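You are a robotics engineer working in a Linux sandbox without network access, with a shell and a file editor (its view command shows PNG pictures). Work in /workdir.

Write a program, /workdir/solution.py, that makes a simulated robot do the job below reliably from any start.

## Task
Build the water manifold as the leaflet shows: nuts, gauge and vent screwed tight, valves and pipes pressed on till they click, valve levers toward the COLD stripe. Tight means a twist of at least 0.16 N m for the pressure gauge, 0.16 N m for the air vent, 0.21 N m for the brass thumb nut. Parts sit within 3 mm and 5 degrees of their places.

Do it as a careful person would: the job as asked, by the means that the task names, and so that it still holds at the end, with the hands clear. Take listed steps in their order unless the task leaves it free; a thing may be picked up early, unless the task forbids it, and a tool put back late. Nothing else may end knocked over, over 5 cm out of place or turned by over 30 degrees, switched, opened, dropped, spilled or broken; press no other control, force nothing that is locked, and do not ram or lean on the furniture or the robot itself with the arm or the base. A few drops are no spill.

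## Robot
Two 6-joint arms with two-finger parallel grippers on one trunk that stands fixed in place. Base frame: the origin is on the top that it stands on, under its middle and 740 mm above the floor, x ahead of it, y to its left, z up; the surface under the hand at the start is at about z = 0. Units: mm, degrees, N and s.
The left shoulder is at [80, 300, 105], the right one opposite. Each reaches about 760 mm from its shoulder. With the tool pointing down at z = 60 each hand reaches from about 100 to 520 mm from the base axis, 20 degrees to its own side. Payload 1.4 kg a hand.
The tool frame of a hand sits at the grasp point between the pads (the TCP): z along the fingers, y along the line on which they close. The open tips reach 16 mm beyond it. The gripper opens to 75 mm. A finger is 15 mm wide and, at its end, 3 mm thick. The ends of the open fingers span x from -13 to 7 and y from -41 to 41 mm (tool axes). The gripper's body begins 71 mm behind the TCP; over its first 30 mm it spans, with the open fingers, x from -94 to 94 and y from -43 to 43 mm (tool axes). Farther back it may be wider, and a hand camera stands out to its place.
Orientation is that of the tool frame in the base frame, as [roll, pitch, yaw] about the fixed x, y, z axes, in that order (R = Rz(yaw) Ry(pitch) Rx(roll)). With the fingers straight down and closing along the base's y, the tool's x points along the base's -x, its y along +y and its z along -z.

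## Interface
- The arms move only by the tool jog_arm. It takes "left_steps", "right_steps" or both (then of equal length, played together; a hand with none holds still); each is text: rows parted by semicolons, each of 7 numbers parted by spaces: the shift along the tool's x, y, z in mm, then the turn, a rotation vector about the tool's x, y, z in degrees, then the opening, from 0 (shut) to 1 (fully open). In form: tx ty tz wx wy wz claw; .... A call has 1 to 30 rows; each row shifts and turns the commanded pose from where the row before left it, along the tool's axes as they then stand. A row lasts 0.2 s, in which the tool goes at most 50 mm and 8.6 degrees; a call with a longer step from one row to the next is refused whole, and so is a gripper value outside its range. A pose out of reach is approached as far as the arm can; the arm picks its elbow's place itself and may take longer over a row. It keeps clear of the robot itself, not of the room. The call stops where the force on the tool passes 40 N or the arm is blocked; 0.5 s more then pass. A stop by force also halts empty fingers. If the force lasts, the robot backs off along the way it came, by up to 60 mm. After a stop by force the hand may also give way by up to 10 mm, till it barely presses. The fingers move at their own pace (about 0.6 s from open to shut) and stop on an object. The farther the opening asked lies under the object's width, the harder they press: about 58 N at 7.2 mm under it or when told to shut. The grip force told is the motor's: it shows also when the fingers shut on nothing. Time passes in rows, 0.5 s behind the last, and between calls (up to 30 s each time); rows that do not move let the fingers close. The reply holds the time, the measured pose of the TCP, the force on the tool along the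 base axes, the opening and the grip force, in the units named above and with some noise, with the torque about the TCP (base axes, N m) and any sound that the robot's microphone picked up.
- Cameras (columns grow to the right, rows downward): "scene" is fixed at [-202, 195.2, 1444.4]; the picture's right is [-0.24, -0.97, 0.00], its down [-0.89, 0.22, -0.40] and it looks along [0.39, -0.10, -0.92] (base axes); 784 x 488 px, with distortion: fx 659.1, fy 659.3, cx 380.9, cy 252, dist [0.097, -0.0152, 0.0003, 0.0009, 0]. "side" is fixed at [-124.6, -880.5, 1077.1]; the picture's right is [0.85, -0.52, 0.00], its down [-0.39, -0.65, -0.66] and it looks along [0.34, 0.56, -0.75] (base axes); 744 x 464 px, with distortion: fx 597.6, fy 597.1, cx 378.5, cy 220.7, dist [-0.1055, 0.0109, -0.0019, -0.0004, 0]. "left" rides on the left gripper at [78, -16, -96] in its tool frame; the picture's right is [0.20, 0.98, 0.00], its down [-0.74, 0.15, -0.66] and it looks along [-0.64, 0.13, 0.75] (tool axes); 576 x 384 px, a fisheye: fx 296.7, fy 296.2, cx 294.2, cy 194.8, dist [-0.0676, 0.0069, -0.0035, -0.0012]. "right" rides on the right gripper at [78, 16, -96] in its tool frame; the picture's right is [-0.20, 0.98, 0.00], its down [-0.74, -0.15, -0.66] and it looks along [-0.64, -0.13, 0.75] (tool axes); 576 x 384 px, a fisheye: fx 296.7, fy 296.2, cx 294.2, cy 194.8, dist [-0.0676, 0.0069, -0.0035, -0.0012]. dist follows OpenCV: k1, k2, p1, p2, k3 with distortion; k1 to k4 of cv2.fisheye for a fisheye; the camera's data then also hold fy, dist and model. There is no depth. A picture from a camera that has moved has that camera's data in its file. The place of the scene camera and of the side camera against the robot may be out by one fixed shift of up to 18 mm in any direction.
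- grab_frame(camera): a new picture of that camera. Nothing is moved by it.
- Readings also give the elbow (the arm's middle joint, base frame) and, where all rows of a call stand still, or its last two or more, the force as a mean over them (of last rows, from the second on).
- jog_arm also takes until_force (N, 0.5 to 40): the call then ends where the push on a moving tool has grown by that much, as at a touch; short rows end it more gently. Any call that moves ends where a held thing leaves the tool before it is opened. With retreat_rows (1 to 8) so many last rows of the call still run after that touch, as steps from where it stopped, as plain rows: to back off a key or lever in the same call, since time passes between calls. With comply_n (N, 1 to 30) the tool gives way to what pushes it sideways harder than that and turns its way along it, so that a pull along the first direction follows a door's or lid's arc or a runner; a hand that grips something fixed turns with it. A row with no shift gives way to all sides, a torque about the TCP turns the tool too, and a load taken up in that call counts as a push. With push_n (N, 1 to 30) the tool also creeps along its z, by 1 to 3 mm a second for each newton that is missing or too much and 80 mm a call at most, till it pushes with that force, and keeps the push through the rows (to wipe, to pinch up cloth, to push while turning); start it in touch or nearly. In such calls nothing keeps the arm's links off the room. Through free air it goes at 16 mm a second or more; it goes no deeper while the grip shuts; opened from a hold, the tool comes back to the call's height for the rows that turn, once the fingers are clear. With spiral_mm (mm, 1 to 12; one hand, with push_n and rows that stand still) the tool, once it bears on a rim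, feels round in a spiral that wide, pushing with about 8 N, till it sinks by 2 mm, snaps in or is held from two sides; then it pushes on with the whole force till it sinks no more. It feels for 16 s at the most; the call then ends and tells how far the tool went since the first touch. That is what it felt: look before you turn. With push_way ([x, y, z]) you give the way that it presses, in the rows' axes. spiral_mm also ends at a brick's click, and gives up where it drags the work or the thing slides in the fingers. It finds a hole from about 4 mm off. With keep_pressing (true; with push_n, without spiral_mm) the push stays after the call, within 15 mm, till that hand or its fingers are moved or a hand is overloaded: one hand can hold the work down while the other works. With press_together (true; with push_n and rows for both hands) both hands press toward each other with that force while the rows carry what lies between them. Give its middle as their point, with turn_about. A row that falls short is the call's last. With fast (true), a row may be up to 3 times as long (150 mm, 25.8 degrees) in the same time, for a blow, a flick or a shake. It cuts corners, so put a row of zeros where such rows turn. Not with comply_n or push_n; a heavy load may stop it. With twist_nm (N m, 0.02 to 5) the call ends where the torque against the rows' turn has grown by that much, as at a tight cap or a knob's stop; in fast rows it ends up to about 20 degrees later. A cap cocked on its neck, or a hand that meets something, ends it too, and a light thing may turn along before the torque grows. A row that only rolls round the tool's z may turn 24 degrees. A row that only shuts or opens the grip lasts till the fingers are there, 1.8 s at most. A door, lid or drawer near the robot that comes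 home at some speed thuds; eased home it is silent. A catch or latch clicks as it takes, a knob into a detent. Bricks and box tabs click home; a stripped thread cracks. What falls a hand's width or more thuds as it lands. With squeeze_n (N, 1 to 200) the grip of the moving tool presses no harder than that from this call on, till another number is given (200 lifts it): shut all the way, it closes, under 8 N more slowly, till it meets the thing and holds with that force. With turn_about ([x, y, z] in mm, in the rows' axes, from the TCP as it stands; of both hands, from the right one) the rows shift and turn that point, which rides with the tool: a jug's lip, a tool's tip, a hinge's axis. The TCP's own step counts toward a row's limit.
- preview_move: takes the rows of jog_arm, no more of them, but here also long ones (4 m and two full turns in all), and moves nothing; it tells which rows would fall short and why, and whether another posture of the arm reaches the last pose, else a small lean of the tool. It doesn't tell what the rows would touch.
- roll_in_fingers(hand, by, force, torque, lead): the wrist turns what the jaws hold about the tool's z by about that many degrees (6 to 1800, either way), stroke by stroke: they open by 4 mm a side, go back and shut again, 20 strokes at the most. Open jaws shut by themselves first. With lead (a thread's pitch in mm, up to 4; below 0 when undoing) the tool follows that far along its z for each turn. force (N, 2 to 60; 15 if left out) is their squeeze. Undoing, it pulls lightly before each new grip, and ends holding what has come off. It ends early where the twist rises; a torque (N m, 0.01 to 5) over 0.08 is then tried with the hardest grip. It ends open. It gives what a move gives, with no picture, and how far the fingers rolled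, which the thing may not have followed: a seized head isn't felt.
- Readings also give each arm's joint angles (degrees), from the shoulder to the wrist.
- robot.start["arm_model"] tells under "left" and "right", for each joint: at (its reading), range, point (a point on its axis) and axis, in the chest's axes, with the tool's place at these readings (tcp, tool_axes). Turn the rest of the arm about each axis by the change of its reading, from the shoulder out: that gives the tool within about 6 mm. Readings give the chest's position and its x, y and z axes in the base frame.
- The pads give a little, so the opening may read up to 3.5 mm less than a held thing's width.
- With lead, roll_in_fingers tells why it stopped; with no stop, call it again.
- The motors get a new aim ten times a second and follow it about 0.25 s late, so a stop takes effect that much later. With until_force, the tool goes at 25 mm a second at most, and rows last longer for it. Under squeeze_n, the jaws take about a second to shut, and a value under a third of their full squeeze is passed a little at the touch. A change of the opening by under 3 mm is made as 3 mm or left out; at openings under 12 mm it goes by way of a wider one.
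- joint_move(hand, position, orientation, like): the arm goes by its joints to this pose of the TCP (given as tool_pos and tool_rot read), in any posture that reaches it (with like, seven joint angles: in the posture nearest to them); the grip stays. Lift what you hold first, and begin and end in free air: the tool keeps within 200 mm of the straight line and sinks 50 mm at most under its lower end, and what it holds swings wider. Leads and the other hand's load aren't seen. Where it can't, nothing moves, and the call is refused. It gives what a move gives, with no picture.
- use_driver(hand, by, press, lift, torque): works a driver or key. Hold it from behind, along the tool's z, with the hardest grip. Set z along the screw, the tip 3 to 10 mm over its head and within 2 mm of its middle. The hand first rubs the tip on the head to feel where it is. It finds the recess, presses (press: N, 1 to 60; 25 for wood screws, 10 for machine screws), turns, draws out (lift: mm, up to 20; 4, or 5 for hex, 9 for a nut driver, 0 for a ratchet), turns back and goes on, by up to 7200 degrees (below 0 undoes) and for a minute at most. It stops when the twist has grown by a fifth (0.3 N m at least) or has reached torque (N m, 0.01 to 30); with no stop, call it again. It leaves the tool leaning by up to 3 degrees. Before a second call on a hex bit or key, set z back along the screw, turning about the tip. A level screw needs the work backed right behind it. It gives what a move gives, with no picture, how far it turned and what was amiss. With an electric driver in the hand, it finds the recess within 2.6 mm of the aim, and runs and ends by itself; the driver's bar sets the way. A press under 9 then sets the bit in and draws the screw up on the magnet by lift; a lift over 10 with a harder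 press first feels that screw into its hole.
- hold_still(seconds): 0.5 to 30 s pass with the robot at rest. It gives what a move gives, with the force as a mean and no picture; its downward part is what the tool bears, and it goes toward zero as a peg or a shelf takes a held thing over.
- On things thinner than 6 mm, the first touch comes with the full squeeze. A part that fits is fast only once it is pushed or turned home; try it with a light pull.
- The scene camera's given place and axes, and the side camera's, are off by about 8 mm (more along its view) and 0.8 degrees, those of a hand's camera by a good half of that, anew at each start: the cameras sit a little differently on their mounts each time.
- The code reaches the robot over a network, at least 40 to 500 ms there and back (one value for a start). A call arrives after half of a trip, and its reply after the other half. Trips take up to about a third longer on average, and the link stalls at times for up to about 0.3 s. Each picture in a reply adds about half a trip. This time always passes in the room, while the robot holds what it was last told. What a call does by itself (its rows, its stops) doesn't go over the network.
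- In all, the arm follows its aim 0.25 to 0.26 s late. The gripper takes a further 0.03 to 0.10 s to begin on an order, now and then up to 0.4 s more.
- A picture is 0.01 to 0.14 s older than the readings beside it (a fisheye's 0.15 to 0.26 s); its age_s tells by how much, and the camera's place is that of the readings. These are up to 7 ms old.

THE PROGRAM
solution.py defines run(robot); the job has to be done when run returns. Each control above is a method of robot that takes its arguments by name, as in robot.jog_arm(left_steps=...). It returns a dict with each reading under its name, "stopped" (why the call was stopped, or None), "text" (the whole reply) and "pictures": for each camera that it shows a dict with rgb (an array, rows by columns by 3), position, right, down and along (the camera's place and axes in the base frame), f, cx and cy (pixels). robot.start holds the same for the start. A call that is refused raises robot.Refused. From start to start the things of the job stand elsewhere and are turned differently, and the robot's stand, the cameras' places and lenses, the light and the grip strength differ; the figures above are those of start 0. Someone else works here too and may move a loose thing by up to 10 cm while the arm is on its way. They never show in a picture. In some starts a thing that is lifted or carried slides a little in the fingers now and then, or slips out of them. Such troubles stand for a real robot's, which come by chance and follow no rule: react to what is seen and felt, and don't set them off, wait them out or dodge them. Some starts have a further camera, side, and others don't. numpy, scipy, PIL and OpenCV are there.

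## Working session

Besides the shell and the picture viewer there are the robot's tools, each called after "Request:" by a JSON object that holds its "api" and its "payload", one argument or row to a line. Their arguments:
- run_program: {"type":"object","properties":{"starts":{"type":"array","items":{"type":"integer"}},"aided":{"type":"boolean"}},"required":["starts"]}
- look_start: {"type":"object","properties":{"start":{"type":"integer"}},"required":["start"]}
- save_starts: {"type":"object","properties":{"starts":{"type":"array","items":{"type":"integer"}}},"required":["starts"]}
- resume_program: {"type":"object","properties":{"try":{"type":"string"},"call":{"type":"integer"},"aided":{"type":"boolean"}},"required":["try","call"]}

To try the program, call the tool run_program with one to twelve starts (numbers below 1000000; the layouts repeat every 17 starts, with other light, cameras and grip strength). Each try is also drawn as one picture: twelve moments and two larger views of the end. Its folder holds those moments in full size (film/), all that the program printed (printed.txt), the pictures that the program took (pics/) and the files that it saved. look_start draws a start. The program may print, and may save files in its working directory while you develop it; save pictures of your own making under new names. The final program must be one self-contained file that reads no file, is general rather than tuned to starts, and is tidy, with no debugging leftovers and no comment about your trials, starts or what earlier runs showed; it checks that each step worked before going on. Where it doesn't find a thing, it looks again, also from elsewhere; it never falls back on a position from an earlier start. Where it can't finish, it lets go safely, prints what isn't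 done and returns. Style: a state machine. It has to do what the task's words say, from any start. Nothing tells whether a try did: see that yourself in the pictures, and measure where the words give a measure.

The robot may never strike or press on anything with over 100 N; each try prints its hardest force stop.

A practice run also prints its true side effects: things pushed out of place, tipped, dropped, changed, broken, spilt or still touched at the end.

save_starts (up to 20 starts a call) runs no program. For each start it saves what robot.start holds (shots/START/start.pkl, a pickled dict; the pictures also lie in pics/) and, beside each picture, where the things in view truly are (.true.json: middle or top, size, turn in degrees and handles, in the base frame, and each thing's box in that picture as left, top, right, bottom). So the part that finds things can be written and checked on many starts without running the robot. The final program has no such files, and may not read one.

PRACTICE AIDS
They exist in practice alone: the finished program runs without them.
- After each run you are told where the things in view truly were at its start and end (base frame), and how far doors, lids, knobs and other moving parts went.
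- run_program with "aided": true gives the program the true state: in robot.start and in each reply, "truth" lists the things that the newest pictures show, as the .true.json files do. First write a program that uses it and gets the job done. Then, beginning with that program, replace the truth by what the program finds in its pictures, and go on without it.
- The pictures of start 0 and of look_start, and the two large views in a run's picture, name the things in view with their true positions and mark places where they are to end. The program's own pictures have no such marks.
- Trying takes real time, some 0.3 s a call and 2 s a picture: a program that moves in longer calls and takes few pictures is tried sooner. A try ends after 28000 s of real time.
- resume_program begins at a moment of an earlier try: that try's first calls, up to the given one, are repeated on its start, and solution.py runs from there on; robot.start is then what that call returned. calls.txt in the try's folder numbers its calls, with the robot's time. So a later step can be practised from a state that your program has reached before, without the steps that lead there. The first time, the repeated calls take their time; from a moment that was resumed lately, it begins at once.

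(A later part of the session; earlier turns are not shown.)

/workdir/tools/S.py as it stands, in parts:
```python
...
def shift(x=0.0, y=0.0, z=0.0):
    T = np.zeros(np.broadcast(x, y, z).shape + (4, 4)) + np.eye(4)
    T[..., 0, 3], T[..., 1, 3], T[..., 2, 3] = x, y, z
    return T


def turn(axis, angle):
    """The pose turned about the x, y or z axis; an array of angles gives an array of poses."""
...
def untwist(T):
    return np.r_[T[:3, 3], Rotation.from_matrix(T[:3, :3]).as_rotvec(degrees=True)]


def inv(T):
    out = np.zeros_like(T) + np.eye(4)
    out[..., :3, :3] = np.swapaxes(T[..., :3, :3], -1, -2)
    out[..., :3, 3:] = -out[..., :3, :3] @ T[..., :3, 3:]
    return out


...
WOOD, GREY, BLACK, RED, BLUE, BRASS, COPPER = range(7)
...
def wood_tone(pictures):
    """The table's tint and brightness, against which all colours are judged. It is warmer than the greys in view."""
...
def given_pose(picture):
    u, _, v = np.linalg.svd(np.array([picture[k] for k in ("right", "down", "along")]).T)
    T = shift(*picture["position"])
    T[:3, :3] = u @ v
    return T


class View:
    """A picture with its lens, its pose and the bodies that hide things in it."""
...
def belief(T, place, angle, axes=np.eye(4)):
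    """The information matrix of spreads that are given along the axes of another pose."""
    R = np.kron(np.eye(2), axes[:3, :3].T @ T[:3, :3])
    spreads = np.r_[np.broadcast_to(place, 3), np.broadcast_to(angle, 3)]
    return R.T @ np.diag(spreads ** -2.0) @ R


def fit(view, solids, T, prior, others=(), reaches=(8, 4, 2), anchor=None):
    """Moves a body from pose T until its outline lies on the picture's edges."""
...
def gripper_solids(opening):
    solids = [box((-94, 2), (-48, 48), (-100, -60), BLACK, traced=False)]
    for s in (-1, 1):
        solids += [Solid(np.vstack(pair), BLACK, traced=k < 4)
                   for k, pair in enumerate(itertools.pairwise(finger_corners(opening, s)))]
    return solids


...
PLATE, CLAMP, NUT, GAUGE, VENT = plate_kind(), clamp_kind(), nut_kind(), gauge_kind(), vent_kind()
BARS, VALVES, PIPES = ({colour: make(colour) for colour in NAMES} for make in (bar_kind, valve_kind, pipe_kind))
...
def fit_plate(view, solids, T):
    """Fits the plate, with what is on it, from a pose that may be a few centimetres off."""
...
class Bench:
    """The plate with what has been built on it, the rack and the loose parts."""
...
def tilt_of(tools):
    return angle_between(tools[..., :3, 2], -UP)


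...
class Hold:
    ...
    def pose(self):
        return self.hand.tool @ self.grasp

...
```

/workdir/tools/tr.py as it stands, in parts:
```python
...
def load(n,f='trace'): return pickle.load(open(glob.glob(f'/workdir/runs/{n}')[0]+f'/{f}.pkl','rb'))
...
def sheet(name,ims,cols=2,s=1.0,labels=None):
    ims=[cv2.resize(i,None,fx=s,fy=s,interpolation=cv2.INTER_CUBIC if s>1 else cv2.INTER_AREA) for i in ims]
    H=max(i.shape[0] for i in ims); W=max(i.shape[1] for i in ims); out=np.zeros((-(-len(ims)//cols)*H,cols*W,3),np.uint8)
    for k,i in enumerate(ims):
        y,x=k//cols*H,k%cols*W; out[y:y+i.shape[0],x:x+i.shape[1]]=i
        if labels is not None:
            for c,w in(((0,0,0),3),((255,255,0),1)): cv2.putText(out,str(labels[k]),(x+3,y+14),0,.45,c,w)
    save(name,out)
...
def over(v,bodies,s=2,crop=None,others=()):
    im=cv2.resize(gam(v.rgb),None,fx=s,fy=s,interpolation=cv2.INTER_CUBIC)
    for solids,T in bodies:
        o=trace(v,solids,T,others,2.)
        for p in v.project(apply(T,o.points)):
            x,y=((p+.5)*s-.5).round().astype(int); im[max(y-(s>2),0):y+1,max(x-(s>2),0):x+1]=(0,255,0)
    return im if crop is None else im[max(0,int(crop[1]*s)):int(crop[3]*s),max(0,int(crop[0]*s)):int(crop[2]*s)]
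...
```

View /workdir/v/a382.png

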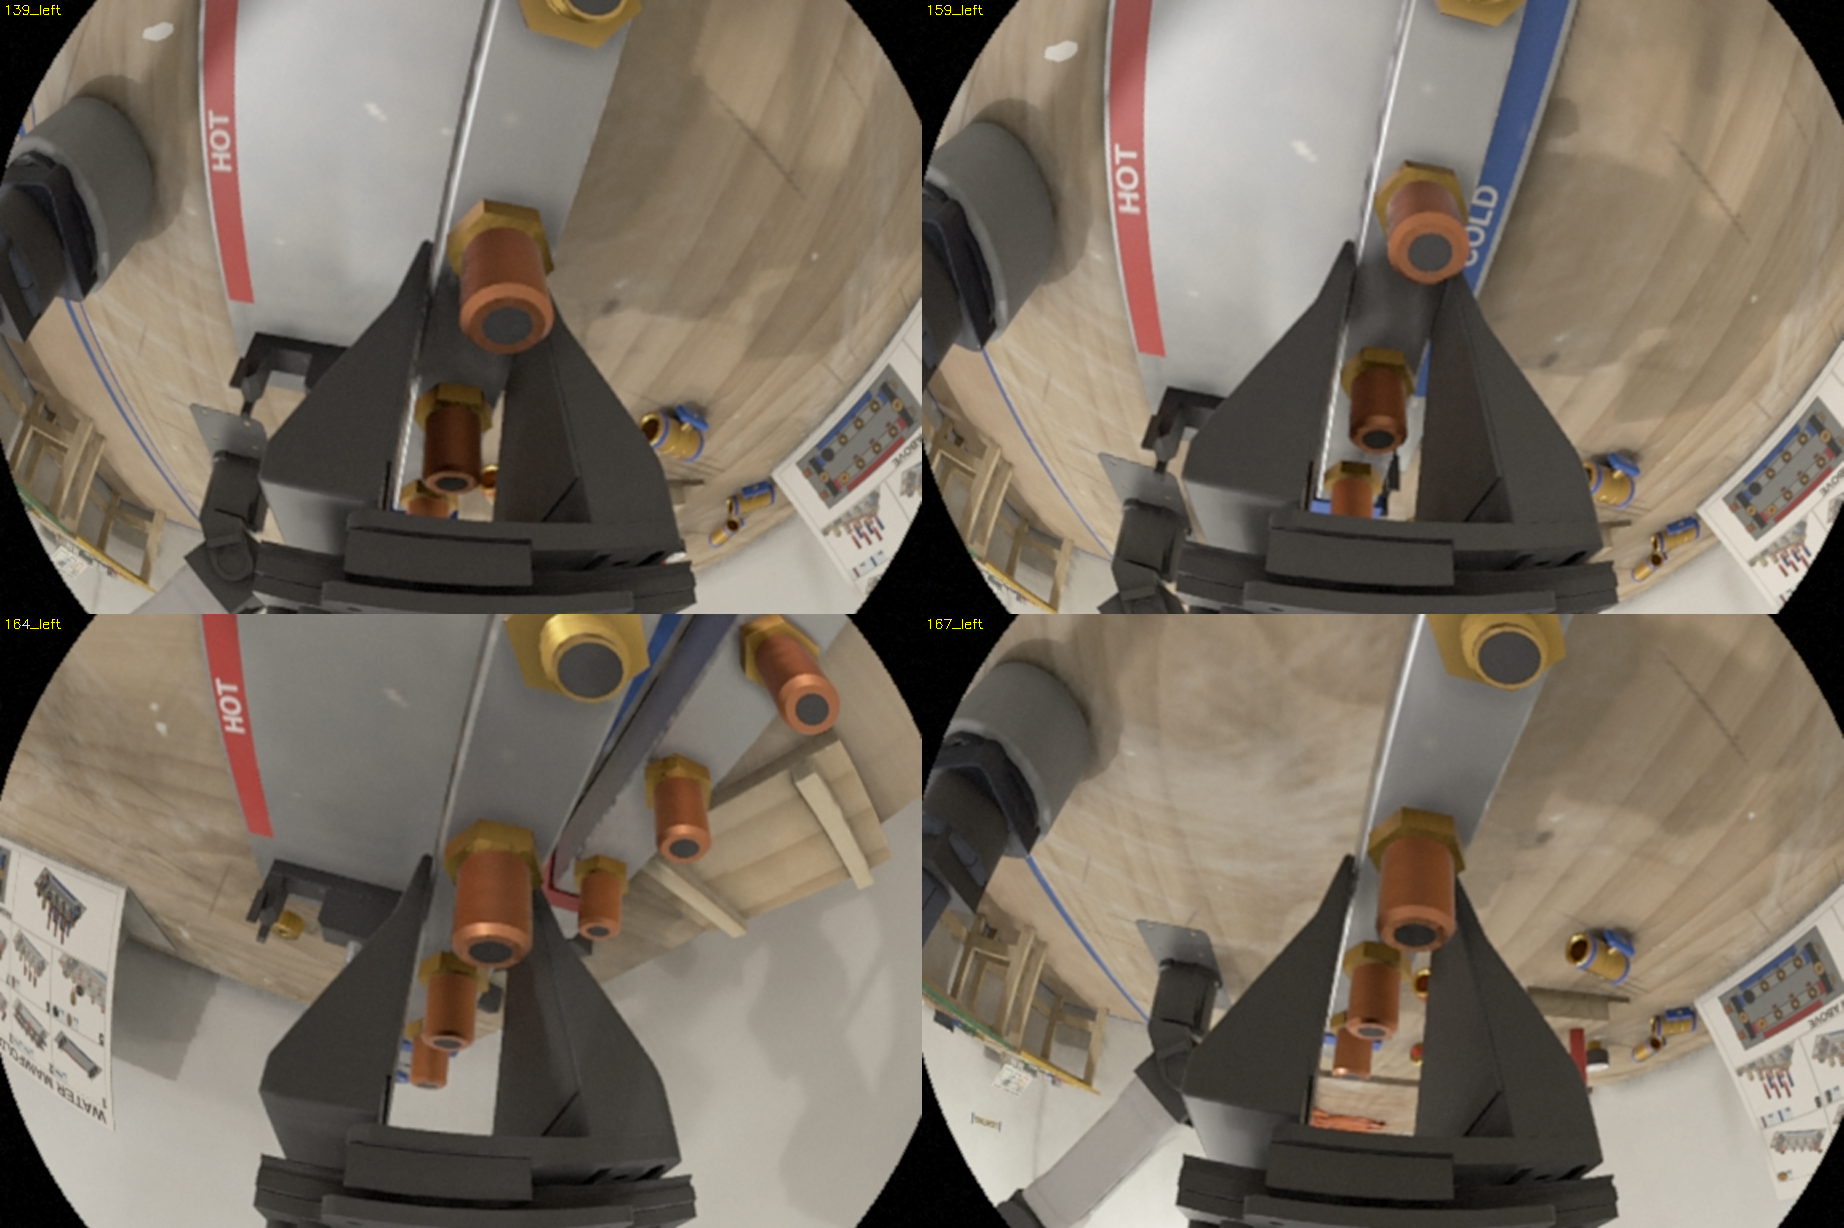

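```bash
cd /workdir; cat src/08_bench.py | sed -n 1,140p; grep -n "^def \|^class " src/03_vision.py src/07_recognition.py; grep -n "def fit_plate" -A14 src/07_recognition.py; grep -n "PLATE\b" -B1 -A14 src/04_parts.py | head -n 80
```

```text
# --------------------------------------------------------------------- what is on the table

CHART_STEP = 4
CHART = np.dstack([map_places()[::CHART_STEP, ::CHART_STEP], np.zeros(np.array(MAP_SHAPE) // CHART_STEP)])
OWN_SPACE = (CHART[..., 0] < 440) & (np.abs(CHART[..., 1]) < 390)
SURE = 0.45
LOOK_NOISE = np.diag([0.8, 0.8, 0.8, 0.4, 0.4, 0.4]) ** 2


def merged(*estimates):
    """The pose and the information that several pairs of pose and information come to."""
    base = estimates[0][0]
    total = sum(information for _, information in estimates)
    pull = sum(information @ untwist(inv(base) @ T) for T, information in estimates)
    return base @ twist(np.linalg.solve(total + 1e-3 * np.eye(6), pull)), total


@dataclass(eq=False)
class Part:
    """A loose part, and what the looks since it last moved have told about its pose.

    Where the last look had it sunk into the table, it is the arm that is off by as much. A bar's
    backing is how much more of its outline has been seen this way round than end for end.
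    """
    kind: Kind
    pose: np.ndarray
    quality: float = 0.0
    hole: tuple = None
    failures: int = 0
    sunk: float = 0.0
    backing: float = 0.0
    handled: bool = False
    information: np.ndarray = field(default_factory=lambda: np.zeros((6, 6)))

    @property
    def centre(self):
        return apply(self.pose, self.kind.middle)

    @property
    def body(self):
        return self.kind.solids, self.pose

    def askew(self, skew):
        """The pose to which fingers that come a little askew, by this rotation vector, turn the part."""
        pose = turned_about(self.centre, skew) @ self.pose
        lowest = [apply(T, self.kind.hull)[:, 2].min() for T in (self.pose, pose)]
        return shift(z=0.6 * (lowest[0] - lowest[1])) @ pose

    def move(self, pose, quality):
        self.pose, self.quality, self.sunk, self.information = pose, quality, 0.0, np.zeros((6, 6))

    def turn_by(self, symmetry):
        """Describes the same place of the part in another of its equal frames."""
        R = np.kron(np.eye(2), symmetry[:3, :3])
        R[:3, 3:] = np.radians(np.cross(symmetry[:3, 3], symmetry[:3, :3].T).T)
        self.pose, self.information = self.pose @ symmetry, R.T @ self.information @ R

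    def turn_toward(self, pose, frames):
        poses = self.pose @ frames
        turns = [gap(T, pose)[1] for T in poses] + 2 * angle_between(poses[:, :3, 2], pose[:3, 2])
        self.turn_by(frames[turns.argmin()])

    def update(self, sighting):
        kind, pose, told = self.kind, sighting.pose, sighting.fit.information
        estimates = [(pose, told @ np.linalg.inv(np.eye(6) + LOOK_NOISE @ told) + belief(pose, 30, 15))]
        distance, angle = gap(self.pose, pose)
        if distance < 7 and angle < 14:
            estimates.append((self.pose, 0.3 * self.information))
        else:
            self.quality = 0.0
        pose, self.information = merged(*estimates)
        rest, level = kind.resting(pose)
        if level:
            pose = merged((pose, self.information), (rest, belief(rest, (1e3, 1e3, 1.5), (0.3, 0.3, 1e3))))[0]
        self.sunk = max(0.0, -apply(pose, kind.hull)[:, 2].min())
        self.pose, self.quality = shift(z=self.sunk) @ pose, max(self.quality, sighting.quality)

    def clashes_with(self, other):
        """Whether this part and another one, or a sighting, claim the same room."""
        if CLAMP in (self.kind, other.kind) and NUT in (self.kind, other.kind):
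            return False
        mine = apply(self.pose, self.kind.middle + 0.6 * (self.kind.hull - self.kind.middle))
        theirs = apply(other.pose, other.kind.middle + 0.6 * (other.kind.hull - other.kind.middle))
        return norm(mine[:, None] - theirs).min() < 5


@dataclass(frozen=True)
class Joint:
    """How a part goes onto its seat. Heights are those of its foot above the seat.

    Out of line it first touches at the height entry; within the radius play it slips on. Led to the
    height probe, it is felt to be on if it gets below the height caught. A part that is laid is
    pushed by its bias along the plate's x, so that clamps stay off the coloured bands of the bars.
    A thread takes so many degrees and so much travel, and is then tried with a twist well over tight.
    """
    way: str
    entry: float
    probe: float
    caught: float
    play: float
    twist: float = 0.0
    degrees: float = 1.0
    travel: float = 0.0
    bias: float = 0.0


@dataclass(eq=False)
class Step:
    """One part of the leaflet. It is placed once the part is on its seat, and done once it is fast."""
    panel: int
    kind: Kind
    seat: np.ndarray
    joint: Joint
    carrier: "Step" = None
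    placed: bool = False
    snug: bool = False
    fast: bool = False
    done: bool = False
    failures: int = 0
    fastenings: int = 0
    turned: float = 0.0
    skew: float = 0.0

    @property
    def flaw(self):
        """What the part has still to become, if anything."""
        return "fitted" if not self.placed else "fast" if not self.fast else "straight" * int(abs(self.skew) > 5)

    @property
    def levered(self):
        return self.kind in VALVES.values()

    @property
    def rise(self):
        """How high the part still stands above its seat, by the turns that it has had."""
        return 0.0 if self.fast else self.joint.travel * max(1 - self.turned / self.joint.degrees, 0.0)

src/03_vision.py:8:def sigmoid(x):
src/03_vision.py:12:def wood_tone(pictures):
src/03_vision.py:22:def classify(rgb, tone):
src/03_vision.py:37:def sample(image, uv):
src/03_vision.py:44:def given_pose(picture):
src/03_vision.py:51:class View:
src/03_vision.py:159:class Solid:
src/03_vision.py:199:def box(x, y, z, colour, traced=True):
src/03_vision.py:203:def drum(width, z, colour, at=np.eye(4), sides=20, phase=0.0, traced=True):
src/03_vision.py:210:class Skin:
src/03_vision.py:240:def cast(bodies, eye, rays):
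src/03_vision.py:261:class Outline:
src/03_vision.py:270:def trace(view, solids, T, others, spacing):
src/03_vision.py:304:def outline_slopes(view, T, outline):
src/03_vision.py:315:class Fit:
src/03_vision.py:323:def belief(T, place, angle, axes=np.eye(4)):
src/03_vision.py:330:def fit(view, solids, T, prior, others=(), reaches=(8, 4, 2), anchor=None):
src/07_recognition.py:11:def square(size):
src/07_recognition.py:15:def shoulder_range(places):
src/07_recognition.py:19:def in_workspace(places):
src/07_recognition.py:23:class Evidence:
src/07_recognition.py:142:class Sighting:
src/07_recognition.py:171:def examine(evidence, kind, T, others=(), reaches=(10, 6, 3, 2)):
src/07_recognition.py:178:def lever_turn(view, kind, T, others):
src/07_recognition.py:191:def fit_plate(view, solids, T):
src/07_recognition.py:200:def recognise(evidence, kinds, others=(), reach=2500.0, fallen=(), heights=None):
src/07_recognition.py:232:def spot_plate(views):
191:def fit_plate(view, solids, T):
192-    """Fits the plate, with what is on it, from a pose that may be a few centimetres off."""
193-    poses, offsets = T @ turn("z", np.arange(-8, 9, 2.0)), grid(*[np.arange(-48, 49, 4.0)] * 2)
194-    votes = Evidence(view).weigh(PLATE, poses, offsets, 300)[0]
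195-    i, j = np.unravel_index(votes.argmax(), votes.shape)
196-    T = shift(*(view.on_level(view.project(T[:3, 3]) + offsets[j], T[2, 3]) - T[:3, 3])) @ poses[i]
197-    return fit(view, solids, T, belief(T, 30, 6), reaches=(25, 14, 8, 5, 3, 2, 2))
198-
199-
200-def recognise(evidence, kinds, others=(), reach=2500.0, fallen=(), heights=None):
201-    """All parts of these kinds that a view shows, the clearest first. They are hidden in the evidence.
202-
203-    Parts of the fallen kinds may lie anyhow on these heights, but are rather taken to lie as usual,
204-    on the table or on the plate.
205-    """
238-             *(drum(12, (8, 22), WOOD, shift(125, y), 8, traced=False) for y in (-16, 44))]
239:PLATE, CLAMP, NUT, GAUGE, VENT = plate_kind(), clamp_kind(), nut_kind(), gauge_kind(), vent_kind()
240-BARS, VALVES, PIPES = ({colour: make(colour) for colour in NAMES} for make in (bar_kind, valve_kind, pipe_kind))
241-SMALL_KINDS = [CLAMP, NUT, GAUGE, VENT, *VALVES.values()]
```

```bash
cd /workdir; sed -n 140,300p src/08_bench.py; grep -n "def plate_kind" -A22 src/04_parts.py; grep -n "def bar_kind" -A24 src/04_parts.py; grep -n "def clamp_kind" -A22 src/04_parts.py;  grep -n "def nut_kind" -A12 src/04_parts.py
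```

```text
    def solids(self):
        return [solid.placed(self.seat) for solid in self.kind.solids]


def leaflet():
    rows, ends = ((RED, BAR_Y), (BLUE, -BAR_Y)), (-SADDLE_X, SADDLE_X)
    bars = {colour: Step(2, BARS[colour], shift(0, y, 13.7), Joint("lay", 27, 11, 19.5, 2.0, bias=0.6))
            for colour, y in rows}
    clamps = [Step(3, CLAMP, shift(x, 0, 41.8), Joint("lay", 25, 11, 16.5, 1.3, bias=2.5 * np.sign(x))) for x in ends]
    nuts = [Step(4, NUT, shift(x, 0, 53.8), Joint("screw", 13, 4, 8.2, 1.3, 0.36, 2190, 7.4)) for x in ends]
    nipple = Joint("screw", 11.5, 1, 8.6, 1.8, 0.4, 1068, 4.4)
    fittings = [Step(5, kind, shift(NIPPLE_X, y, 48), nipple, bars[colour])
                for kind, (colour, y) in zip((VENT, GAUGE), rows)]
    valves = [Step(6 + (colour == BLUE), VALVES[colour], shift(x, y, 48), Joint("press", 19.5, 7, 13.5, 2.5),
                   bars[colour]) for colour, y in rows for x in STUB_XS]
    pipes = [Step(8, PIPES[valve.kind.solids[1].colour], shift(z=35) @ valve.seat, Joint("press", 21, 8, 13.5, 1.5),
                  valve) for valve in valves]
    return [*bars.values(), *clamps, *nuts, *fittings, *valves, *pipes]


class Chart:
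    """Where the table has been seen to be bare, where it is blocked, and where a look may be worthwhile."""

    def __init__(self):
        self.seen, self.wood, self.ridges = np.zeros((3, *CHART.shape[:2]))
        self.stood_on = np.zeros(CHART.shape[:2], bool)
        self.interest = 1.0 * in_workspace(CHART)

    def note(self, view, bodies, weight=1.0):
        uv = view.project(CHART)
        shows = view.inside(uv, 8) & (sample(view.mask(bodies + view.cover, 5).astype(np.uint8), uv) == 0)
        trust = weight * shows * (unit(view.eye - CHART)[..., 2] - 0.35).clip(0)
        mm = view.focal[0] / max(view.eye[2], 250)
        light = np.log(cv2.GaussianBlur(view.rgb[..., 1].astype(np.float32), (0, 0), 1.8 * mm) + 4)
        grooves = cv2.morphologyEx(light, cv2.MORPH_BLACKHAT, square(2 * round(7 * mm) + 1))
        self.seen += trust
        self.wood += trust * (view.colours(uv)[..., WOOD] > 0.5)
        self.ridges += trust * sample(cv2.GaussianBlur(np.minimum(grooves, 0.4), (0, 0), 5.5 * mm), uv)
        self.interest *= 1 - 0.9 * shows * sight_value(view.eye, CHART)

    def mark(self, bodies):
        """Notes that what hides the table here is no wall, and forgets what has been taken for the table."""
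        fresh = (grown(height_map(bodies), 20)[::CHART_STEP, ::CHART_STEP] > 0) & ~self.stood_on
        self.seen[fresh] = self.wood[fresh] = self.ridges[fresh] = 0
        self.stood_on |= fresh

    def bare(self, speckled=False):
        """Where there is nothing but table. Specks and thin lines on it are mostly grain or shadow."""
        known = self.stood_on | (self.seen > 0)
        rough = ((self.wood < 0.6 * self.seen) | (self.ridges > 0.07 * self.seen)).astype(np.uint8)
        if speckled:
            rough &= cv2.dilate(cv2.morphologyEx(rough, cv2.MORPH_OPEN, square(3)), square(5))
        return known & (rough == 0)

    def blocked(self):
        """The leaflet, the walls and any other wide stretch that is not seen to be table."""
        other = (~OWN_SPACE & ~self.stood_on & (self.wood <= 0.6 * self.seen)).astype(np.uint8)
        return cv2.morphologyEx(cv2.morphologyEx(other, cv2.MORPH_CLOSE, square(3)), cv2.MORPH_OPEN, square(7)) > 0

    def walls(self):
        """Heights of what blocks the table. They rise away from the robot, as a leaning leaflet does."""
        blocked = self.blocked()
        total = np.cumsum(blocked, 0)
        run = total - np.maximum.accumulate(np.where(blocked, 0, total), 0)
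        heights = np.where(blocked, 40 + 1.7 * run * CHART_STEP * CELL, 0)
        return np.kron(heights, np.ones((CHART_STEP, CHART_STEP))).astype(np.float32)

    def wonder(self, place, radius):
        """Makes a look round a place worthwhile."""
        self.interest = np.maximum(self.interest, np.exp(-norm(CHART[..., :2] - place[:2]) / radius))


class Bench:
    """The plate with what has been built on it, the rack and the loose parts."""

    def __init__(self):
        self.plate, self.rack, self.loose, self.steps = None, None, [], leaflet()
        self.chart, self.dropped, self.mishaps, self.leeway = Chart(), set(), [], 0.0

    def assembly(self, without=()):
        """The solids of the plate and of all that is on it, in the plate's frame."""
        return PLATE.solids + [solid for step in self.steps if step.placed and step not in without
                               for solid in step.solids]

    def built(self, without=()):
        return [] if self.plate is None else [(self.assembly(without), self.plate)]

    def bodies(self, without=()):
        rack = [] if self.rack is None else [(RACK_WOOD, self.rack)]
        return self.built(without) + rack + [part.body for part in self.loose if part not in without]

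    def heights(self, without=()):
        """The height map of all but some loose parts or a step, in which things are slimmer by the leeway."""
        return np.maximum(-grown(-height_map(self.bodies(without)), self.leeway), self.chart.walls())

    def parts(self, kind):
        return [part for part in self.loose if part.kind is kind]

    def lacking(self, kind, quality=0.0):
        """How many more parts of a kind are needed than have been seen that well.

        One that has escaped the fingers time and again may be a mere shadow, and is left out for a while.
        """
        return (sum(step.kind is kind and not step.placed for step in self.steps)
                - sum(part.quality >= quality and (part.handled or part.failures % 4 < 3) for part in self.parts(kind)))

    def lose(self, part):
        self.loose.remove(part)
        self.chart.wonder(part.centre, 110)

    def drop(self, kind, place):
        self.dropped.add(kind)
        self.chart.wonder(place, 130)

    def on_plate(self, part):
        return (np.abs(apply(inv(self.plate), part.centre)[:2]) < (185, 95)).all()

    def absorb(self, view, reach):
        """Brings the known parts within reach of a view up to date, adds new ones, and returns both."""
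        self.dropped = {kind for kind in self.dropped if self.lacking(kind, SURE) > 0}
        evidence = Evidence(view)
        if self.dropped or any(self.on_plate(part) and not part.hole for part in self.loose):
            evidence.explain(self.built())
        else:
            evidence.hide(view.mask(self.built(), 3))
        seen, doubted = self.find_rack(evidence, reach), {}
        for part in sorted((part for part in self.loose if not part.hole), key=lambda part: -part.kind.radius):
            sighting = Sighting(evidence, part.kind, Fit(part.pose, None))
            if sighting.visible > 0.3 and norm(part.centre - view.eye) < reach + part.kind.radius:
                sighting = examine(evidence, part.kind, part.pose, self.bodies([part]))
                if not sighting.confirms(part):
                    doubted[part] = sighting
                    continue
                part.update(sighting)
                seen.append(part)
            evidence.hide(view.mask([part.body], 3))
        others = self.built() + [part.body for part in seen]
        needed = [step.kind for step in self.steps if not step.placed]
        pipes = [kind for kind in PIPES.values() if kind in self.dropped or kind in (part.kind for part in doubted)]
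        odd = [part for part in doubted if part.failures or part.handled and not part.kind.resting(part.pose)[1]]
        fallen = (self.dropped | {part.kind for part in odd}) - set(BARS.values())
        ground = -grown(-height_map(self.bodies(doubted)), 5)
        for kinds in (BARS.values(), SMALL_KINDS + pipes):
            wanted = [kind for kind in kinds if kind in needed]
            for sighting in recognise(evidence, wanted, others, reach, fallen, ground):
                seen += self.admit(sighting, doubted)
        for part, sighting in doubted.items():
            if part in self.loose and part not in seen:
                if sighting.refuted:
                    self.lose(part)
                elif sighting.clear and sighting.quality > 0.6 * part.quality:
                    part.update(sighting)
                    seen.append(part)
        seen = [part for part in seen if part in self.loose]
        for part in seen:
            if part.kind in BARS.values():
                self.find_inlet(evidence, part)
        self.chart.mark(self.bodies([part for part in self.loose if part.quality < SURE and not part.hole]))
        self.chart.note(view, self.bodies())
        return seen
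112:def plate_kind():
113-    """The plate's x runs toward the inlets and its y toward the HOT stripe."""
114-    solids = [box((-169.5, 169.5), (-77.8, 77.8), (5, 6), GREY),
115-              box((-95, 95), (59.1, 75), (6, 6.3), RED),
116-              box((-95, 95), (-75, -59.1), (6, 6.3), BLUE)]
117-    for x in (-SADDLE_X, SADDLE_X):
118-        def prism(section):
119-            return Solid([(x + dx, y, z) for dx in (-10.9, 10.9) for y, z in section], BLACK)
120-
121-        block = (23.6, SADDLE_FLOOR), (23.6, 36), (19.6, 40)
122-        post = (51.4, SADDLE_FLOOR), (51.4, 36), (55.5, 40), (61.8, 40), (61.8, SADDLE_FLOOR)
123-        solids += [box((x - 10.9, x + 10.9), (-61.8, 61.8), (6, SADDLE_FLOOR), BLACK),
124-                   prism([(s * y, z) for s in (-1, 1) for y, z in block]),
125-                   drum(8, (40, STUD_TOP), GREY, shift(x))]
126-        for s in (-1, 1):
127-            solids.append(prism([(s * y, z) for y, z in post]))
128-            solids += [box((x + k * 12, x + k * 15.8), (s * 56.3, s * 61.8), (30, 49.7), BLACK)
129-                       for k in (-1, 1)]
130-    marks = [(colour, (x, y, 6)) for colour, y in ((RED, 67), (BLUE, -67)) for x in (-50, -25, 0, 25, 50)]
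131-    return Kind("plate", solids, [np.eye(4)], marks, yaw_step=4)
132-
133-
134-def bar_kind(colour):
134:def bar_kind(colour):
135-    axis = shift(z=15.2) @ ALONG_X
136-    solids = [box((-145.3, 145.3), (-12.4, 12.4), (2.6, 27.3), WOOD, traced=False),
137-              box((-145.3, 145.3), (-12.4, 12.4), (27.3, 27.8), GREY),
138-              drum(24.3, (-153.9, -145.3), BRASS, axis, 6), drum(24.3, (145.3, 151.2), BRASS, axis, 6),
139-              drum(18.2, (151.2, 172.3), COPPER, axis), drum(11.6, (34.6, 43), BRASS, shift(NIPPLE_X))]
140-    solids += [box((s * 104.1, s * 115.8), (-14.9, 14.9), (0, 30.3), colour) for s in (-1, 1)]
141-    solids += [drum(22.6, (27.8, 34.6), BRASS, shift(x), 6, 30) for x in (*STUB_XS, NIPPLE_X)]
142-    for x in STUB_XS:
143-        solids += [drum(15.7, (34.6, 52.6), COPPER, shift(x)), drum((15.7, 13), (52.6, 54), COPPER, shift(x)),
144-                   drum(8.4, (54, 54.2), BLACK, shift(x))]
145-    holds = [hold for x, cost in ((4, 0), (-22, 3), (30, 3), (-50, 10), (56, 10))
146-             for hold in grips((x, 0, 14), (0, 180), range(-30, 31, 10), 25, cost=cost)]
147-    holds += [hold for s in (-1, 1) for hold in grips((0, 3 * s, 15.2), (0, 180), (-20, 0, 20), 25, 12, 6,
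148-                                                     turn("x", -90 * s))]
149-    rests = [on_table(solids, turn("x", roll)) for roll in (0, -90, 90)]
150-    stops = [(on_table(solids, turn("x", roll)), rests[0]) for roll in (0, -32, 32)]
151-    return Kind(f"{NAMES[colour]} bar", solids, rests, [(colour, (x, 0, 25)) for x in (-110, 110)],
152-                holds, 1, "z", 3, stops=stops, weight=5.3)
153-
154-
155-def clamp_kind():
156-    solids = [box((-10.95, 10.95), (-60.8, 60.8), (0, 11.7), BLACK)]
157-    places = ((0, 0), (-14, 4), (14, 4), (-30, 16), (30, 16))
158-    holds = [hold for y, cost in places for hold in grips((0, y, 2.5), (90,), range(-40, 41, 10), 22, None, cost)]
155:def clamp_kind():
156-    solids = [box((-10.95, 10.95), (-60.8, 60.8), (0, 11.7), BLACK)]
157-    places = ((0, 0), (-14, 4), (14, 4), (-30, 16), (30, 16))
158-    holds = [hold for y, cost in places for hold in grips((0, y, 2.5), (90,), range(-40, 41, 10), 22, None, cost)]
159-    holds += [hold for y, cost in places
160-              for hold in grips((-1, y, 5.85), (90, 270), (-30, -15, 0, 15, 30), 12, 16, cost, turn("y", -90))]
161-    rests = [np.eye(4), shift(z=11) @ ALONG_X @ shift(z=-6)]
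162-    leans = [on_table(solids, turn("x", lean)) for lean in (-30, -14, 14, 30)]
163-    stops = [(rests[0], rests[0]), (on_table(solids, turn("y", 47)), shift(-4))]
164-    return Kind("clamp", solids, rests, [(BLACK, (0, 0, 6))], holds, 2, "y", 6, leans, stops)
165-
166-
167-def nut_kind():
168-    solids = [drum(27.2, (0.1, 13.9), BRASS), drum(7.5, (-0.1, 14.1), BLACK, traced=False)]
169-    holds = grips((0, 0, 3.5), (0,), either_way(0, 5, 10, 20, 30, 40), 28, None)
170-    holds += grips((0, 0, 7), (0,), either_way(55, 60), 28, 10, 4) + end_to_end(14, 6)
171-    return Kind("nut", solids, [np.eye(4), lying(14, 7)], [(BRASS, (0, 0, 7))], holds, 24, "y",
172-                stops=[(np.eye(4), np.eye(4))])
173-
174-
175-def gauge_kind():
176-    solids = [drum(21.5, (0, 14.6), BRASS), drum(39.2, (14.6, 34.6), BLACK, traced=0.3),
177-              drum(36.3, (34.6, 34.8), GREY)]
167:def nut_kind():
168-    solids = [drum(27.2, (0.1, 13.9), BRASS), drum(7.5, (-0.1, 14.1), BLACK, traced=False)]
169-    holds = grips((0, 0, 3.5), (0,), either_way(0, 5, 10, 20, 30, 40), 28, None)
170-    holds += grips((0, 0, 7), (0,), either_way(55, 60), 28, 10, 4) + end_to_end(14, 6)
171-    return Kind("nut", solids, [np.eye(4), lying(14, 7)], [(BRASS, (0, 0, 7))], holds, 24, "y",
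172-                stops=[(np.eye(4), np.eye(4))])
173-
174-
175-def gauge_kind():
176-    solids = [drum(21.5, (0, 14.6), BRASS), drum(39.2, (14.6, 34.6), BLACK, traced=0.3),
177-              drum(36.3, (34.6, 34.8), GREY)]
178-    holds = grips((0, 0, 26), (0,), range(-60, 61, 5), 40, 8)
179-    holds += grips((0, 0, 24), (0,), either_way(75, 90), 40, 8, 2)
```

```bash
cd /workdir/tools; cat > t202.py <<'E'
from tr import *
import json
R='/workdir/runs/024_start382/pics/'
def pic(n):
    j=json.load(open(R+n+'.json')); j['rgb']=np.ascontiguousarray(cv2.imread(R+n+'.png')[...,::-1]); return j
tone=wood_tone([pic(n)['rgb'] for n in ('007_left','009_left','013_left','015_left','018_left')])
p0=pic('000_left'); mount=inv(shift(395.7,295.4,121.6)@turn('y',180))@given_pose(p0)
print(mount.round(2))
P=shift(165,30)@turn('z',92)
steps=Bench().steps
st=[s for s in steps if s.kind is BARS[BLUE]][0]
ims=[]
for n in ('139_left','159_left'):
    p=pic(n); v=View(p,given_pose(p),tone)
    tool=v.pose@inv(mount)
    v.cover=[(gripper_solids(24),tool)]
    best=None
    for dz in (10,25,40,55):
      for dx in (-10,0,10):
        T=shift(z=dz)@P@st.seat@shift(dx)
        # centre between fingers
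        T=shift(*(tool[:3,1]*((tool[:3,3]-T[:3,3])@tool[:3,1])))@T
        f=fit(v,st.kind.solids,T,belief(T,10,4),(),(20,12,7,4,2,2))
        if best is None or f.score>best.score: best=f
    v.cover.append((st.kind.solids,best.pose))
    fp=fit_plate(v,PLATE.solids,P)
    print(n,'bar',best.score,'plate',fp.score,untwist(fp.pose).round(1))
    print('  bar in seat',untwist(inv(fp.pose@st.seat)@best.pose).round(1),' bar in tool',untwist(inv(tool)@best.pose).round(1),'tool',tool[:3,3].round(1),tilt_of(tool))
    v.cover=v.cover[:1]
    ims.append(over(v,[(st.kind.solids,best.pose),(PLATE.solids,fp.pose)],1.6))
sheet('a382',ims,2,1.0)
E
python t202.py
```

```text
[[   0.21   -0.74   -0.64   76.  ]
 [   0.98    0.16    0.13  -15.6 ]
 [   0.01   -0.66    0.76 -102.2 ]
 [   0.      0.      0.      1.  ]]
139_left bar 0.5875335751933184 plate 0.8865079415717105 [168.8  47.9   5.9   4.8   1.1  91.8]
  bar in seat [-1.4 -9.3 56.1  1.   2.7 -1.1]  bar in tool [  -4.3    0.9   10.7 -179.6    0.6   -0.5] tool [220.   49.5  83.1] 4.348775898382332
159_left bar 0.6658602532637854 plate 0.8485738814286321 [163.6  42.   -9.3   9.2   6.8  92.4]
  bar in seat [ 6.5 -1.6 37.2 -6.2  2.9 -0.8]  bar in tool [  -5.     0.8   24.  -179.3    0.7   -9. ] tool [211.4  52.3  58.3] 5.658864109209497
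```

View /workdir/v/a382.png

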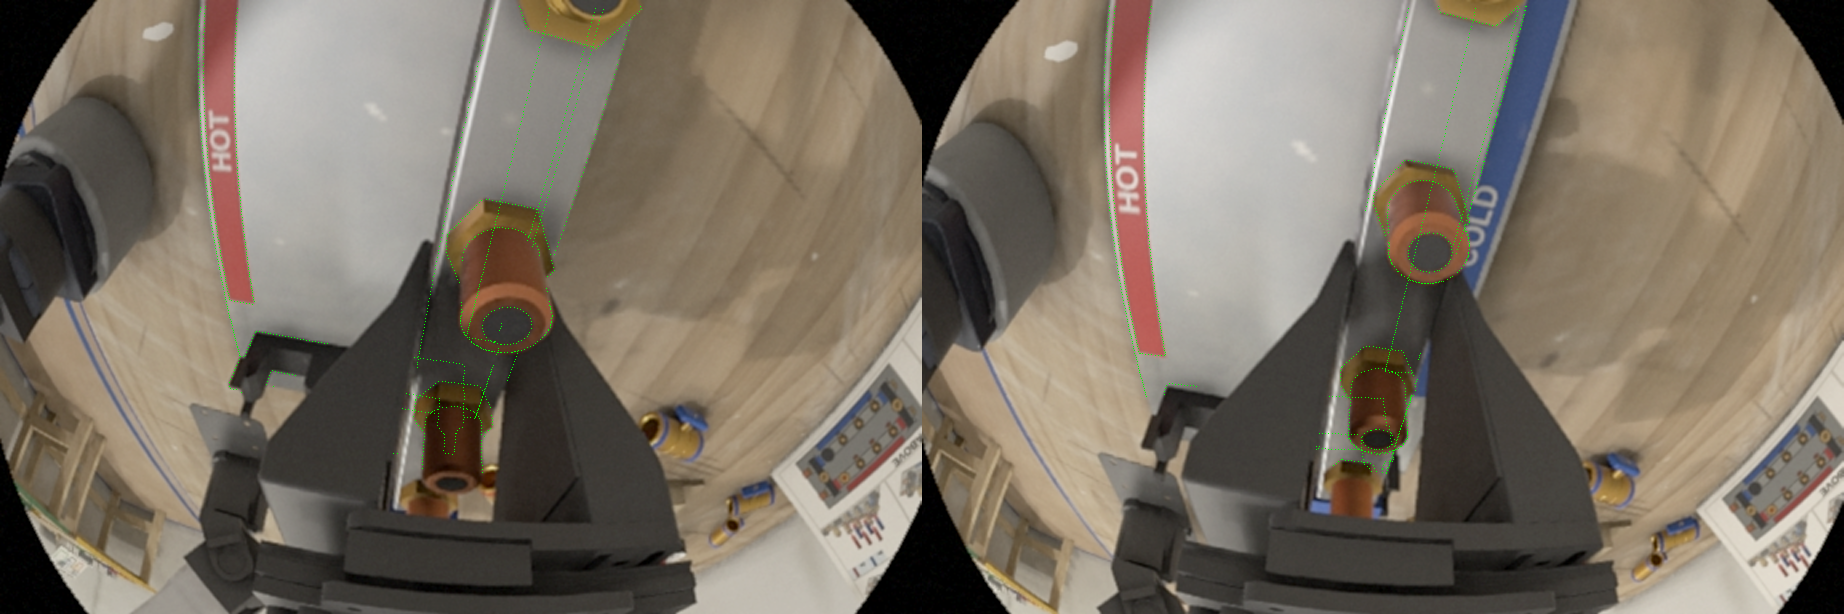

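View /workdir/runs/024_start382/film/08_267s.png

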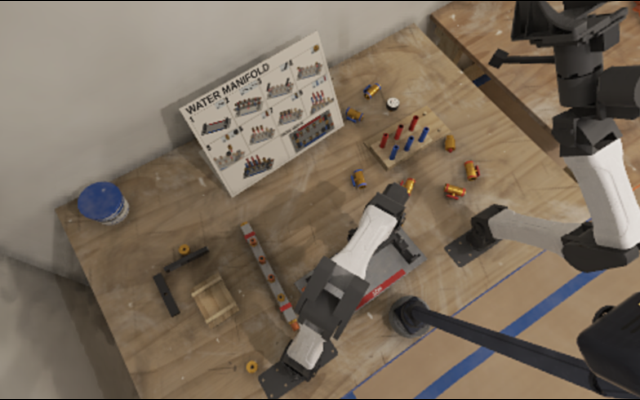

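```bash
cd /workdir/tools; cat > t203.py <<'E'
from tr import *
import json
R='/workdir/runs/024_start382/pics/'
def pic(n):
    j=json.load(open(R+n+'.json')); j['rgb']=np.ascontiguousarray(cv2.imread(R+n+'.png')[...,::-1]); return j
tone=wood_tone([pic(n)['rgb'] for n in ('007_left','009_left','013_left','015_left','018_left')])
p0=pic('000_left'); mount=inv(shift(395.7,295.4,121.6)@turn('y',180))@given_pose(p0)
P=shift(165,30)@turn('z',92)
steps=Bench().steps
st=[s for s in steps if s.kind is BARS[BLUE]][0]
ims=[]
def rpy(T): return np.r_[T[:3,3],Rotation.from_matrix(T[:3,:3]).as_euler('xyz',degrees=True)].round(1)
g=None
for n in ('136_left','139_left','159_left','164_left'):
    p=pic(n); v=View(p,given_pose(p),tone)
    tool=v.pose@inv(mount)
    v.cover=[(gripper_solids(24),tool)]
    best=None
    for dz in (5,15,25):
      for pitch in (-20,-10,0,10,20):
        T=tool@shift(-4,0,dz)@turn('y',pitch)@turn('x',180)
        f=fit(v,st.kind.solids,T,belief(T,10,4),(),(20,12,7,4,2,2))
        if best is None or f.score>best.score: best=f
    v.cover.append((st.kind.solids,best.pose))
    print(n,'bar',round(best.score,2),' bar in tool',rpy(inv(tool)@best.pose@turn('x',180)),'tool',rpy(tool@turn('x',180)))
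    if n=='136_left': continue
    fs=[]
    for dz in (0,12,25,40,56):
      for dx in (-8,8):
        T=best.pose@shift(dx,0,-dz)@inv(st.seat)
        fs.append(fit(v,PLATE.solids,T,belief(T,20,5),(),(25,14,8,5,3,2,2)))
    fs.sort(key=lambda f:-f.score)
    for fp in fs[:3]:
        print('   plate',round(fp.score,2),rpy(fp.pose),'bar in seat',rpy(inv(fp.pose@st.seat)@best.pose))
    ims.append(over(v,[(PLATE.solids,fs[0].pose)],1.6,others=[(st.kind.solids,best.pose)]))
sheet('a382',ims,2,1.0)
E
python t203.py
```

```text
136_left bar 0.63  bar in tool [-4.3  0.8 10.5  0.4 -0.5 -0.4] tool [398.3  93.9  53.9   4.4   2.4  44.5]
139_left bar 0.58  bar in tool [-4.3  0.8 10.7  0.5 -0.3 -0.4] tool [220.   49.5  83.1   4.3   0.1  90.5]
   plate 0.9 [169.2  48.2   6.5   3.6  -2.5  91.7] bar in seat [-1.5 -9.  55.4  1.2  2.8 -1. ]
   plate 0.89 [169.   48.3   6.3   3.7  -2.4  91.7] bar in seat [-1.8 -9.  55.6  1.1  2.7 -1. ]
   plate 0.89 [168.9  48.5   6.    3.7  -2.2  91.9] bar in seat [-2.4 -9.1 55.9  1.1  2.5 -1.1]
159_left bar 0.67  bar in tool [-5.   0.8 23.9  0.5 -5.8 -0.5] tool [211.4  52.3  58.3   3.5  -4.5  91.3]
   plate 0.93 [171.7  50.8   8.7   3.5  -2.8  91.8] bar in seat [-1.6  0.1 14.2  0.4  4.  -0. ]
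   plate 0.93 [171.7  50.8   8.7   3.5  -2.8  91.8] bar in seat [-1.6  0.1 14.2  0.4  4.  -0. ]
   plate 0.93 [171.7  50.8   8.7   3.5  -2.8  91.8] bar in seat [-1.7  0.1 14.2  0.4  4.  -0. ]
164_left bar 0.59  bar in tool [ 1.8  0.7 23.5 -0.  15.9 -0.2] tool [ 248.8  477.5   66.7    9.8   21.3 -167.2]
   plate 0.7 [ 263.2  430.3   -1.     3.6   -2.4 -172.5] bar in seat [ 3.  -5.6 34.3  5.7  8.1  2.4]
   plate 0.69 [ 264.6  428.1   -4.     3.8   -1.4 -171.7] bar in seat [ 2.8 -7.6 37.7  5.4  7.1  1.6]
   plate 0.68 [ 264.3  428.4   -3.5    3.7   -1.5 -171.8] bar in seat [ 2.6 -7.3 37.1  5.5  7.2  1.7]
```

```bash
cd /workdir; python - <<'E'
import re
L=[l.split() for l in open('runs/024_start389/calls.txt')]
g=[(l[0],l[1]) for l in L if l[3]=='grab_frame' and float(l[1])<1000]
import glob,json,os,numpy as np
ps=sorted(glob.glob('runs/024_start389/pics/*.json'),key=lambda p:int(os.path.basename(p).split('_')[0]))
ps=[p for p in ps if not os.path.basename(p).startswith('000')]
for (c,t),p in zip(g,ps):
    j=json.load(open(p))
    if float(t)>200: print(c,t,os.path.basename(p)[:-5],np.round(j['position']),np.round(j['along'],2))
E
grep -n "class Kind" -A45 src/04_parts.py; grep -n "STUD_TOP" src/04_parts.py | head -n 2
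```

```text
60 202.5 077_left [444. 523. 401.] [ 0.44  0.07 -0.9 ]
62 209.5 080_left [291. -55. 364.] [-0.01 -0.19 -0.98]
64 214.4 082_left [359. 352. 276.] [-0.17 -0.47 -0.87]
66 219.7 084_left [264. 269. 185.] [ 0.67  0.1  -0.74]
71 229.3 090_left [261. 261. 161.] [ 0.62  0.15 -0.77]
73 235.2 092_left [352. 134. 183.] [ 0.12 -0.69 -0.71]
85 258.0 106_left [344. 127. 177.] [ 0.13 -0.61 -0.78]
87 262.6 109_left [336. 402. 276.] [-0.08 -0.49 -0.87]
89 267.7 111_left [256. 319. 183.] [ 0.67  0.13 -0.73]
94 276.7 117_left [255. 312. 164.] [ 0.61  0.17 -0.77]
96 282.8 119_left [276. 133. 184.] [ 0.12 -0.69 -0.71]
103 294.9 127_left [270. 130. 174.] [ 0.13 -0.63 -0.77]
105 302.4 129_left [201. 527. 158.] [ 0.61  0.33 -0.72]
110 309.9 135_left [206. 519. 136.] [ 0.54  0.33 -0.77]
112 315.5 137_left [245. 169. 216.] [ 0.66  0.08 -0.75]
120 329.2 146_left [248. 162. 178.] [ 0.6   0.14 -0.79]
122 334.9 148_left [459. 518. 117.] [ 0.86 -0.42 -0.28]
128 345.3 155_left [462. 503.  80.] [ 0.84 -0.41 -0.35]
130 352.1 157_left [209. -86. 181.] [ 0.93  0.1  -0.35]
138 365.9 166_left [206. -92. 130.] [ 0.92  0.15 -0.36]
140 372.1 168_left [473. 138. 172.] [-0.07  0.61 -0.79]
145 379.8 173_left [470. 131. 128.] [-0.13  0.65 -0.75]
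147 383.6 176_left [349. 105. 221.] [-0.17  0.59 -0.79]
155 401.1 184_left [336. 264. 192.] [-0.1  -0.65 -0.75]
158 412.1 188_left [348. 108. 228.] [-0.17  0.58 -0.79]
261 668.2 300_left [352. 104. 184.] [-0.22  0.63 -0.75]
264 672.3 303_left [352. 107. 219.] [-0.17  0.59 -0.79]
292 723.3 332_left [344. 101. 185.] [-0.15  0.65 -0.75]
295 731.2 335_left [364. 154. 151.] [ 0.79 -0.12 -0.6 ]
300 738.7 340_left [358. 143. 115.] [ 0.75 -0.08 -0.66]
302 743.5 343_left [ 236. -102.  215.] [ 0.73  0.25 -0.64]
309 758.4 350_left [349.  25. 174.] [-0.18 -0.78 -0.61]
313 769.2 354_right [ 390. -116.  224.] [-0.53  0.43 -0.73]
361 934.3 406_right [ 384. -112.  195.] [-0.53  0.38 -0.76]
367 946.7 412_left [152. 383. 212.] [ 0.26 -0.4  -0.88]
372 957.8 417_right [ 261. -283.  177.] [ 0.33 -0.62 -0.71]
377 965.6 422_right [ 264. -278.  152.] [ 0.24 -0.64 -0.73]
380 978.0 426_right [356. -60. 229.] [-0.58  0.34 -0.74]
389 998.6 435_right [223.  28. 212.] [ 0.48 -0.44 -0.76]
60:class Kind:
61-    """A sort of part: its shape, the ways it can lie and be gripped, and the turns that don't matter.
62-
63-    A rest is its pose when it lies at the table's origin, and a lean one in which it is propped up.
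64-    Marks are the places of its colours by which it is first noticed. A stop is a pose in which it
65-    may be let go on the table, with the rest that it then comes to. After a half turn about its flip
66-    axis a part looks much the same, but need not fit that way, so it is kept the way round that it came.
67-    """
68-
69-    def __init__(self, name, solids, rests, marks, holds=(), spins=1, flip=None, yaw_step=15, leans=(),
70-                 stops=None, weight=0.9):
71-        self.name, self.solids, self.marks, self.weight = name, solids, marks, weight
72-        self.rests, self.plain_rests = [*rests, *leans], len(rests)
73-        self.stops = stops or [(rest, rest) for rest in rests[:2]]
74-        self.round, self.yaw_step = spins > 2, yaw_step
75-        corners = np.vstack([solid.points for solid in solids])
76-        self.middle = (corners.min(0) + corners.max(0)) / 2
77-        self.top, self.radius = corners[:, 2].max(), norm(corners - self.middle).max()
78-        self.symmetries = turn("z", np.arange(spins) * 360 / spins)
79-        self.over = shift(*self.middle * UP) @ turn(flip, 180) @ shift(*-self.middle * UP) if flip else None
80-        self.likenesses = np.concatenate([self.symmetries, self.symmetries @ self.over]) if flip else self.symmetries
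81-        self.grips, self.widths, self.grip_costs = (np.array([hold[k] for hold in holds]) for k in range(3))
82-        self.skin = Skin(solids, np.clip(self.radius / 11, 2.2, 5.0))
83-        self.hull = thinned(np.vstack([corners, self.skin.points]), 9.0)
84-
85-    def resting(self, T):
86-        """The plain rest on the table that is nearest to a pose, and whether it is close to it."""
87-        spun = T @ turn("z", heading(T[2, :2]) + 180) if self.round and abs(T[2, 2]) < 0.97 else T
88-        poses, rests = spun @ self.likenesses, np.array(self.rests[:self.plain_rests])
89-        leans = angle_between(poses[:, None, 2, :3], rests[:, 2, :3])
90-        i, j = np.unravel_index(leans.argmin(), leans.shape)
91-        middle = apply(T, self.middle)
92-        level = turned_about(middle, swing(poses[i, :3, :3] @ rests[j, 2, :3], UP)) @ T
93-        drop = middle[2] - apply(rests[j], self.middle)[2]
94-        return shift(z=-drop) @ level, leans[i, j] < 7 and abs(drop) < 3.5
95-
96-
97-def end_to_end(length, cost):
98-    """Grips on both ends of a round part that lies on its side."""
99-    return grips((0, 0, length / 2), (90, 270), (0,), length, 10, cost, turn("y", -90))
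100-
101-
102-def lying(height, middle, roll=0.0):
103-    """The rest of a part whose z axis lies level, along the table's x."""
104-    return shift(z=height) @ turn("x", roll) @ ALONG_X @ shift(z=-middle)
105-
6:PLATE_TOP, BAR_TOP, SADDLE_X, BAR_Y, SADDLE_FLOOR, STUD_TOP = 6.0, 41.8, 128.0, 37.5, 16.0, 67.0
125:                   drum(8, (40, STUD_TOP), GREY, shift(x))]
```

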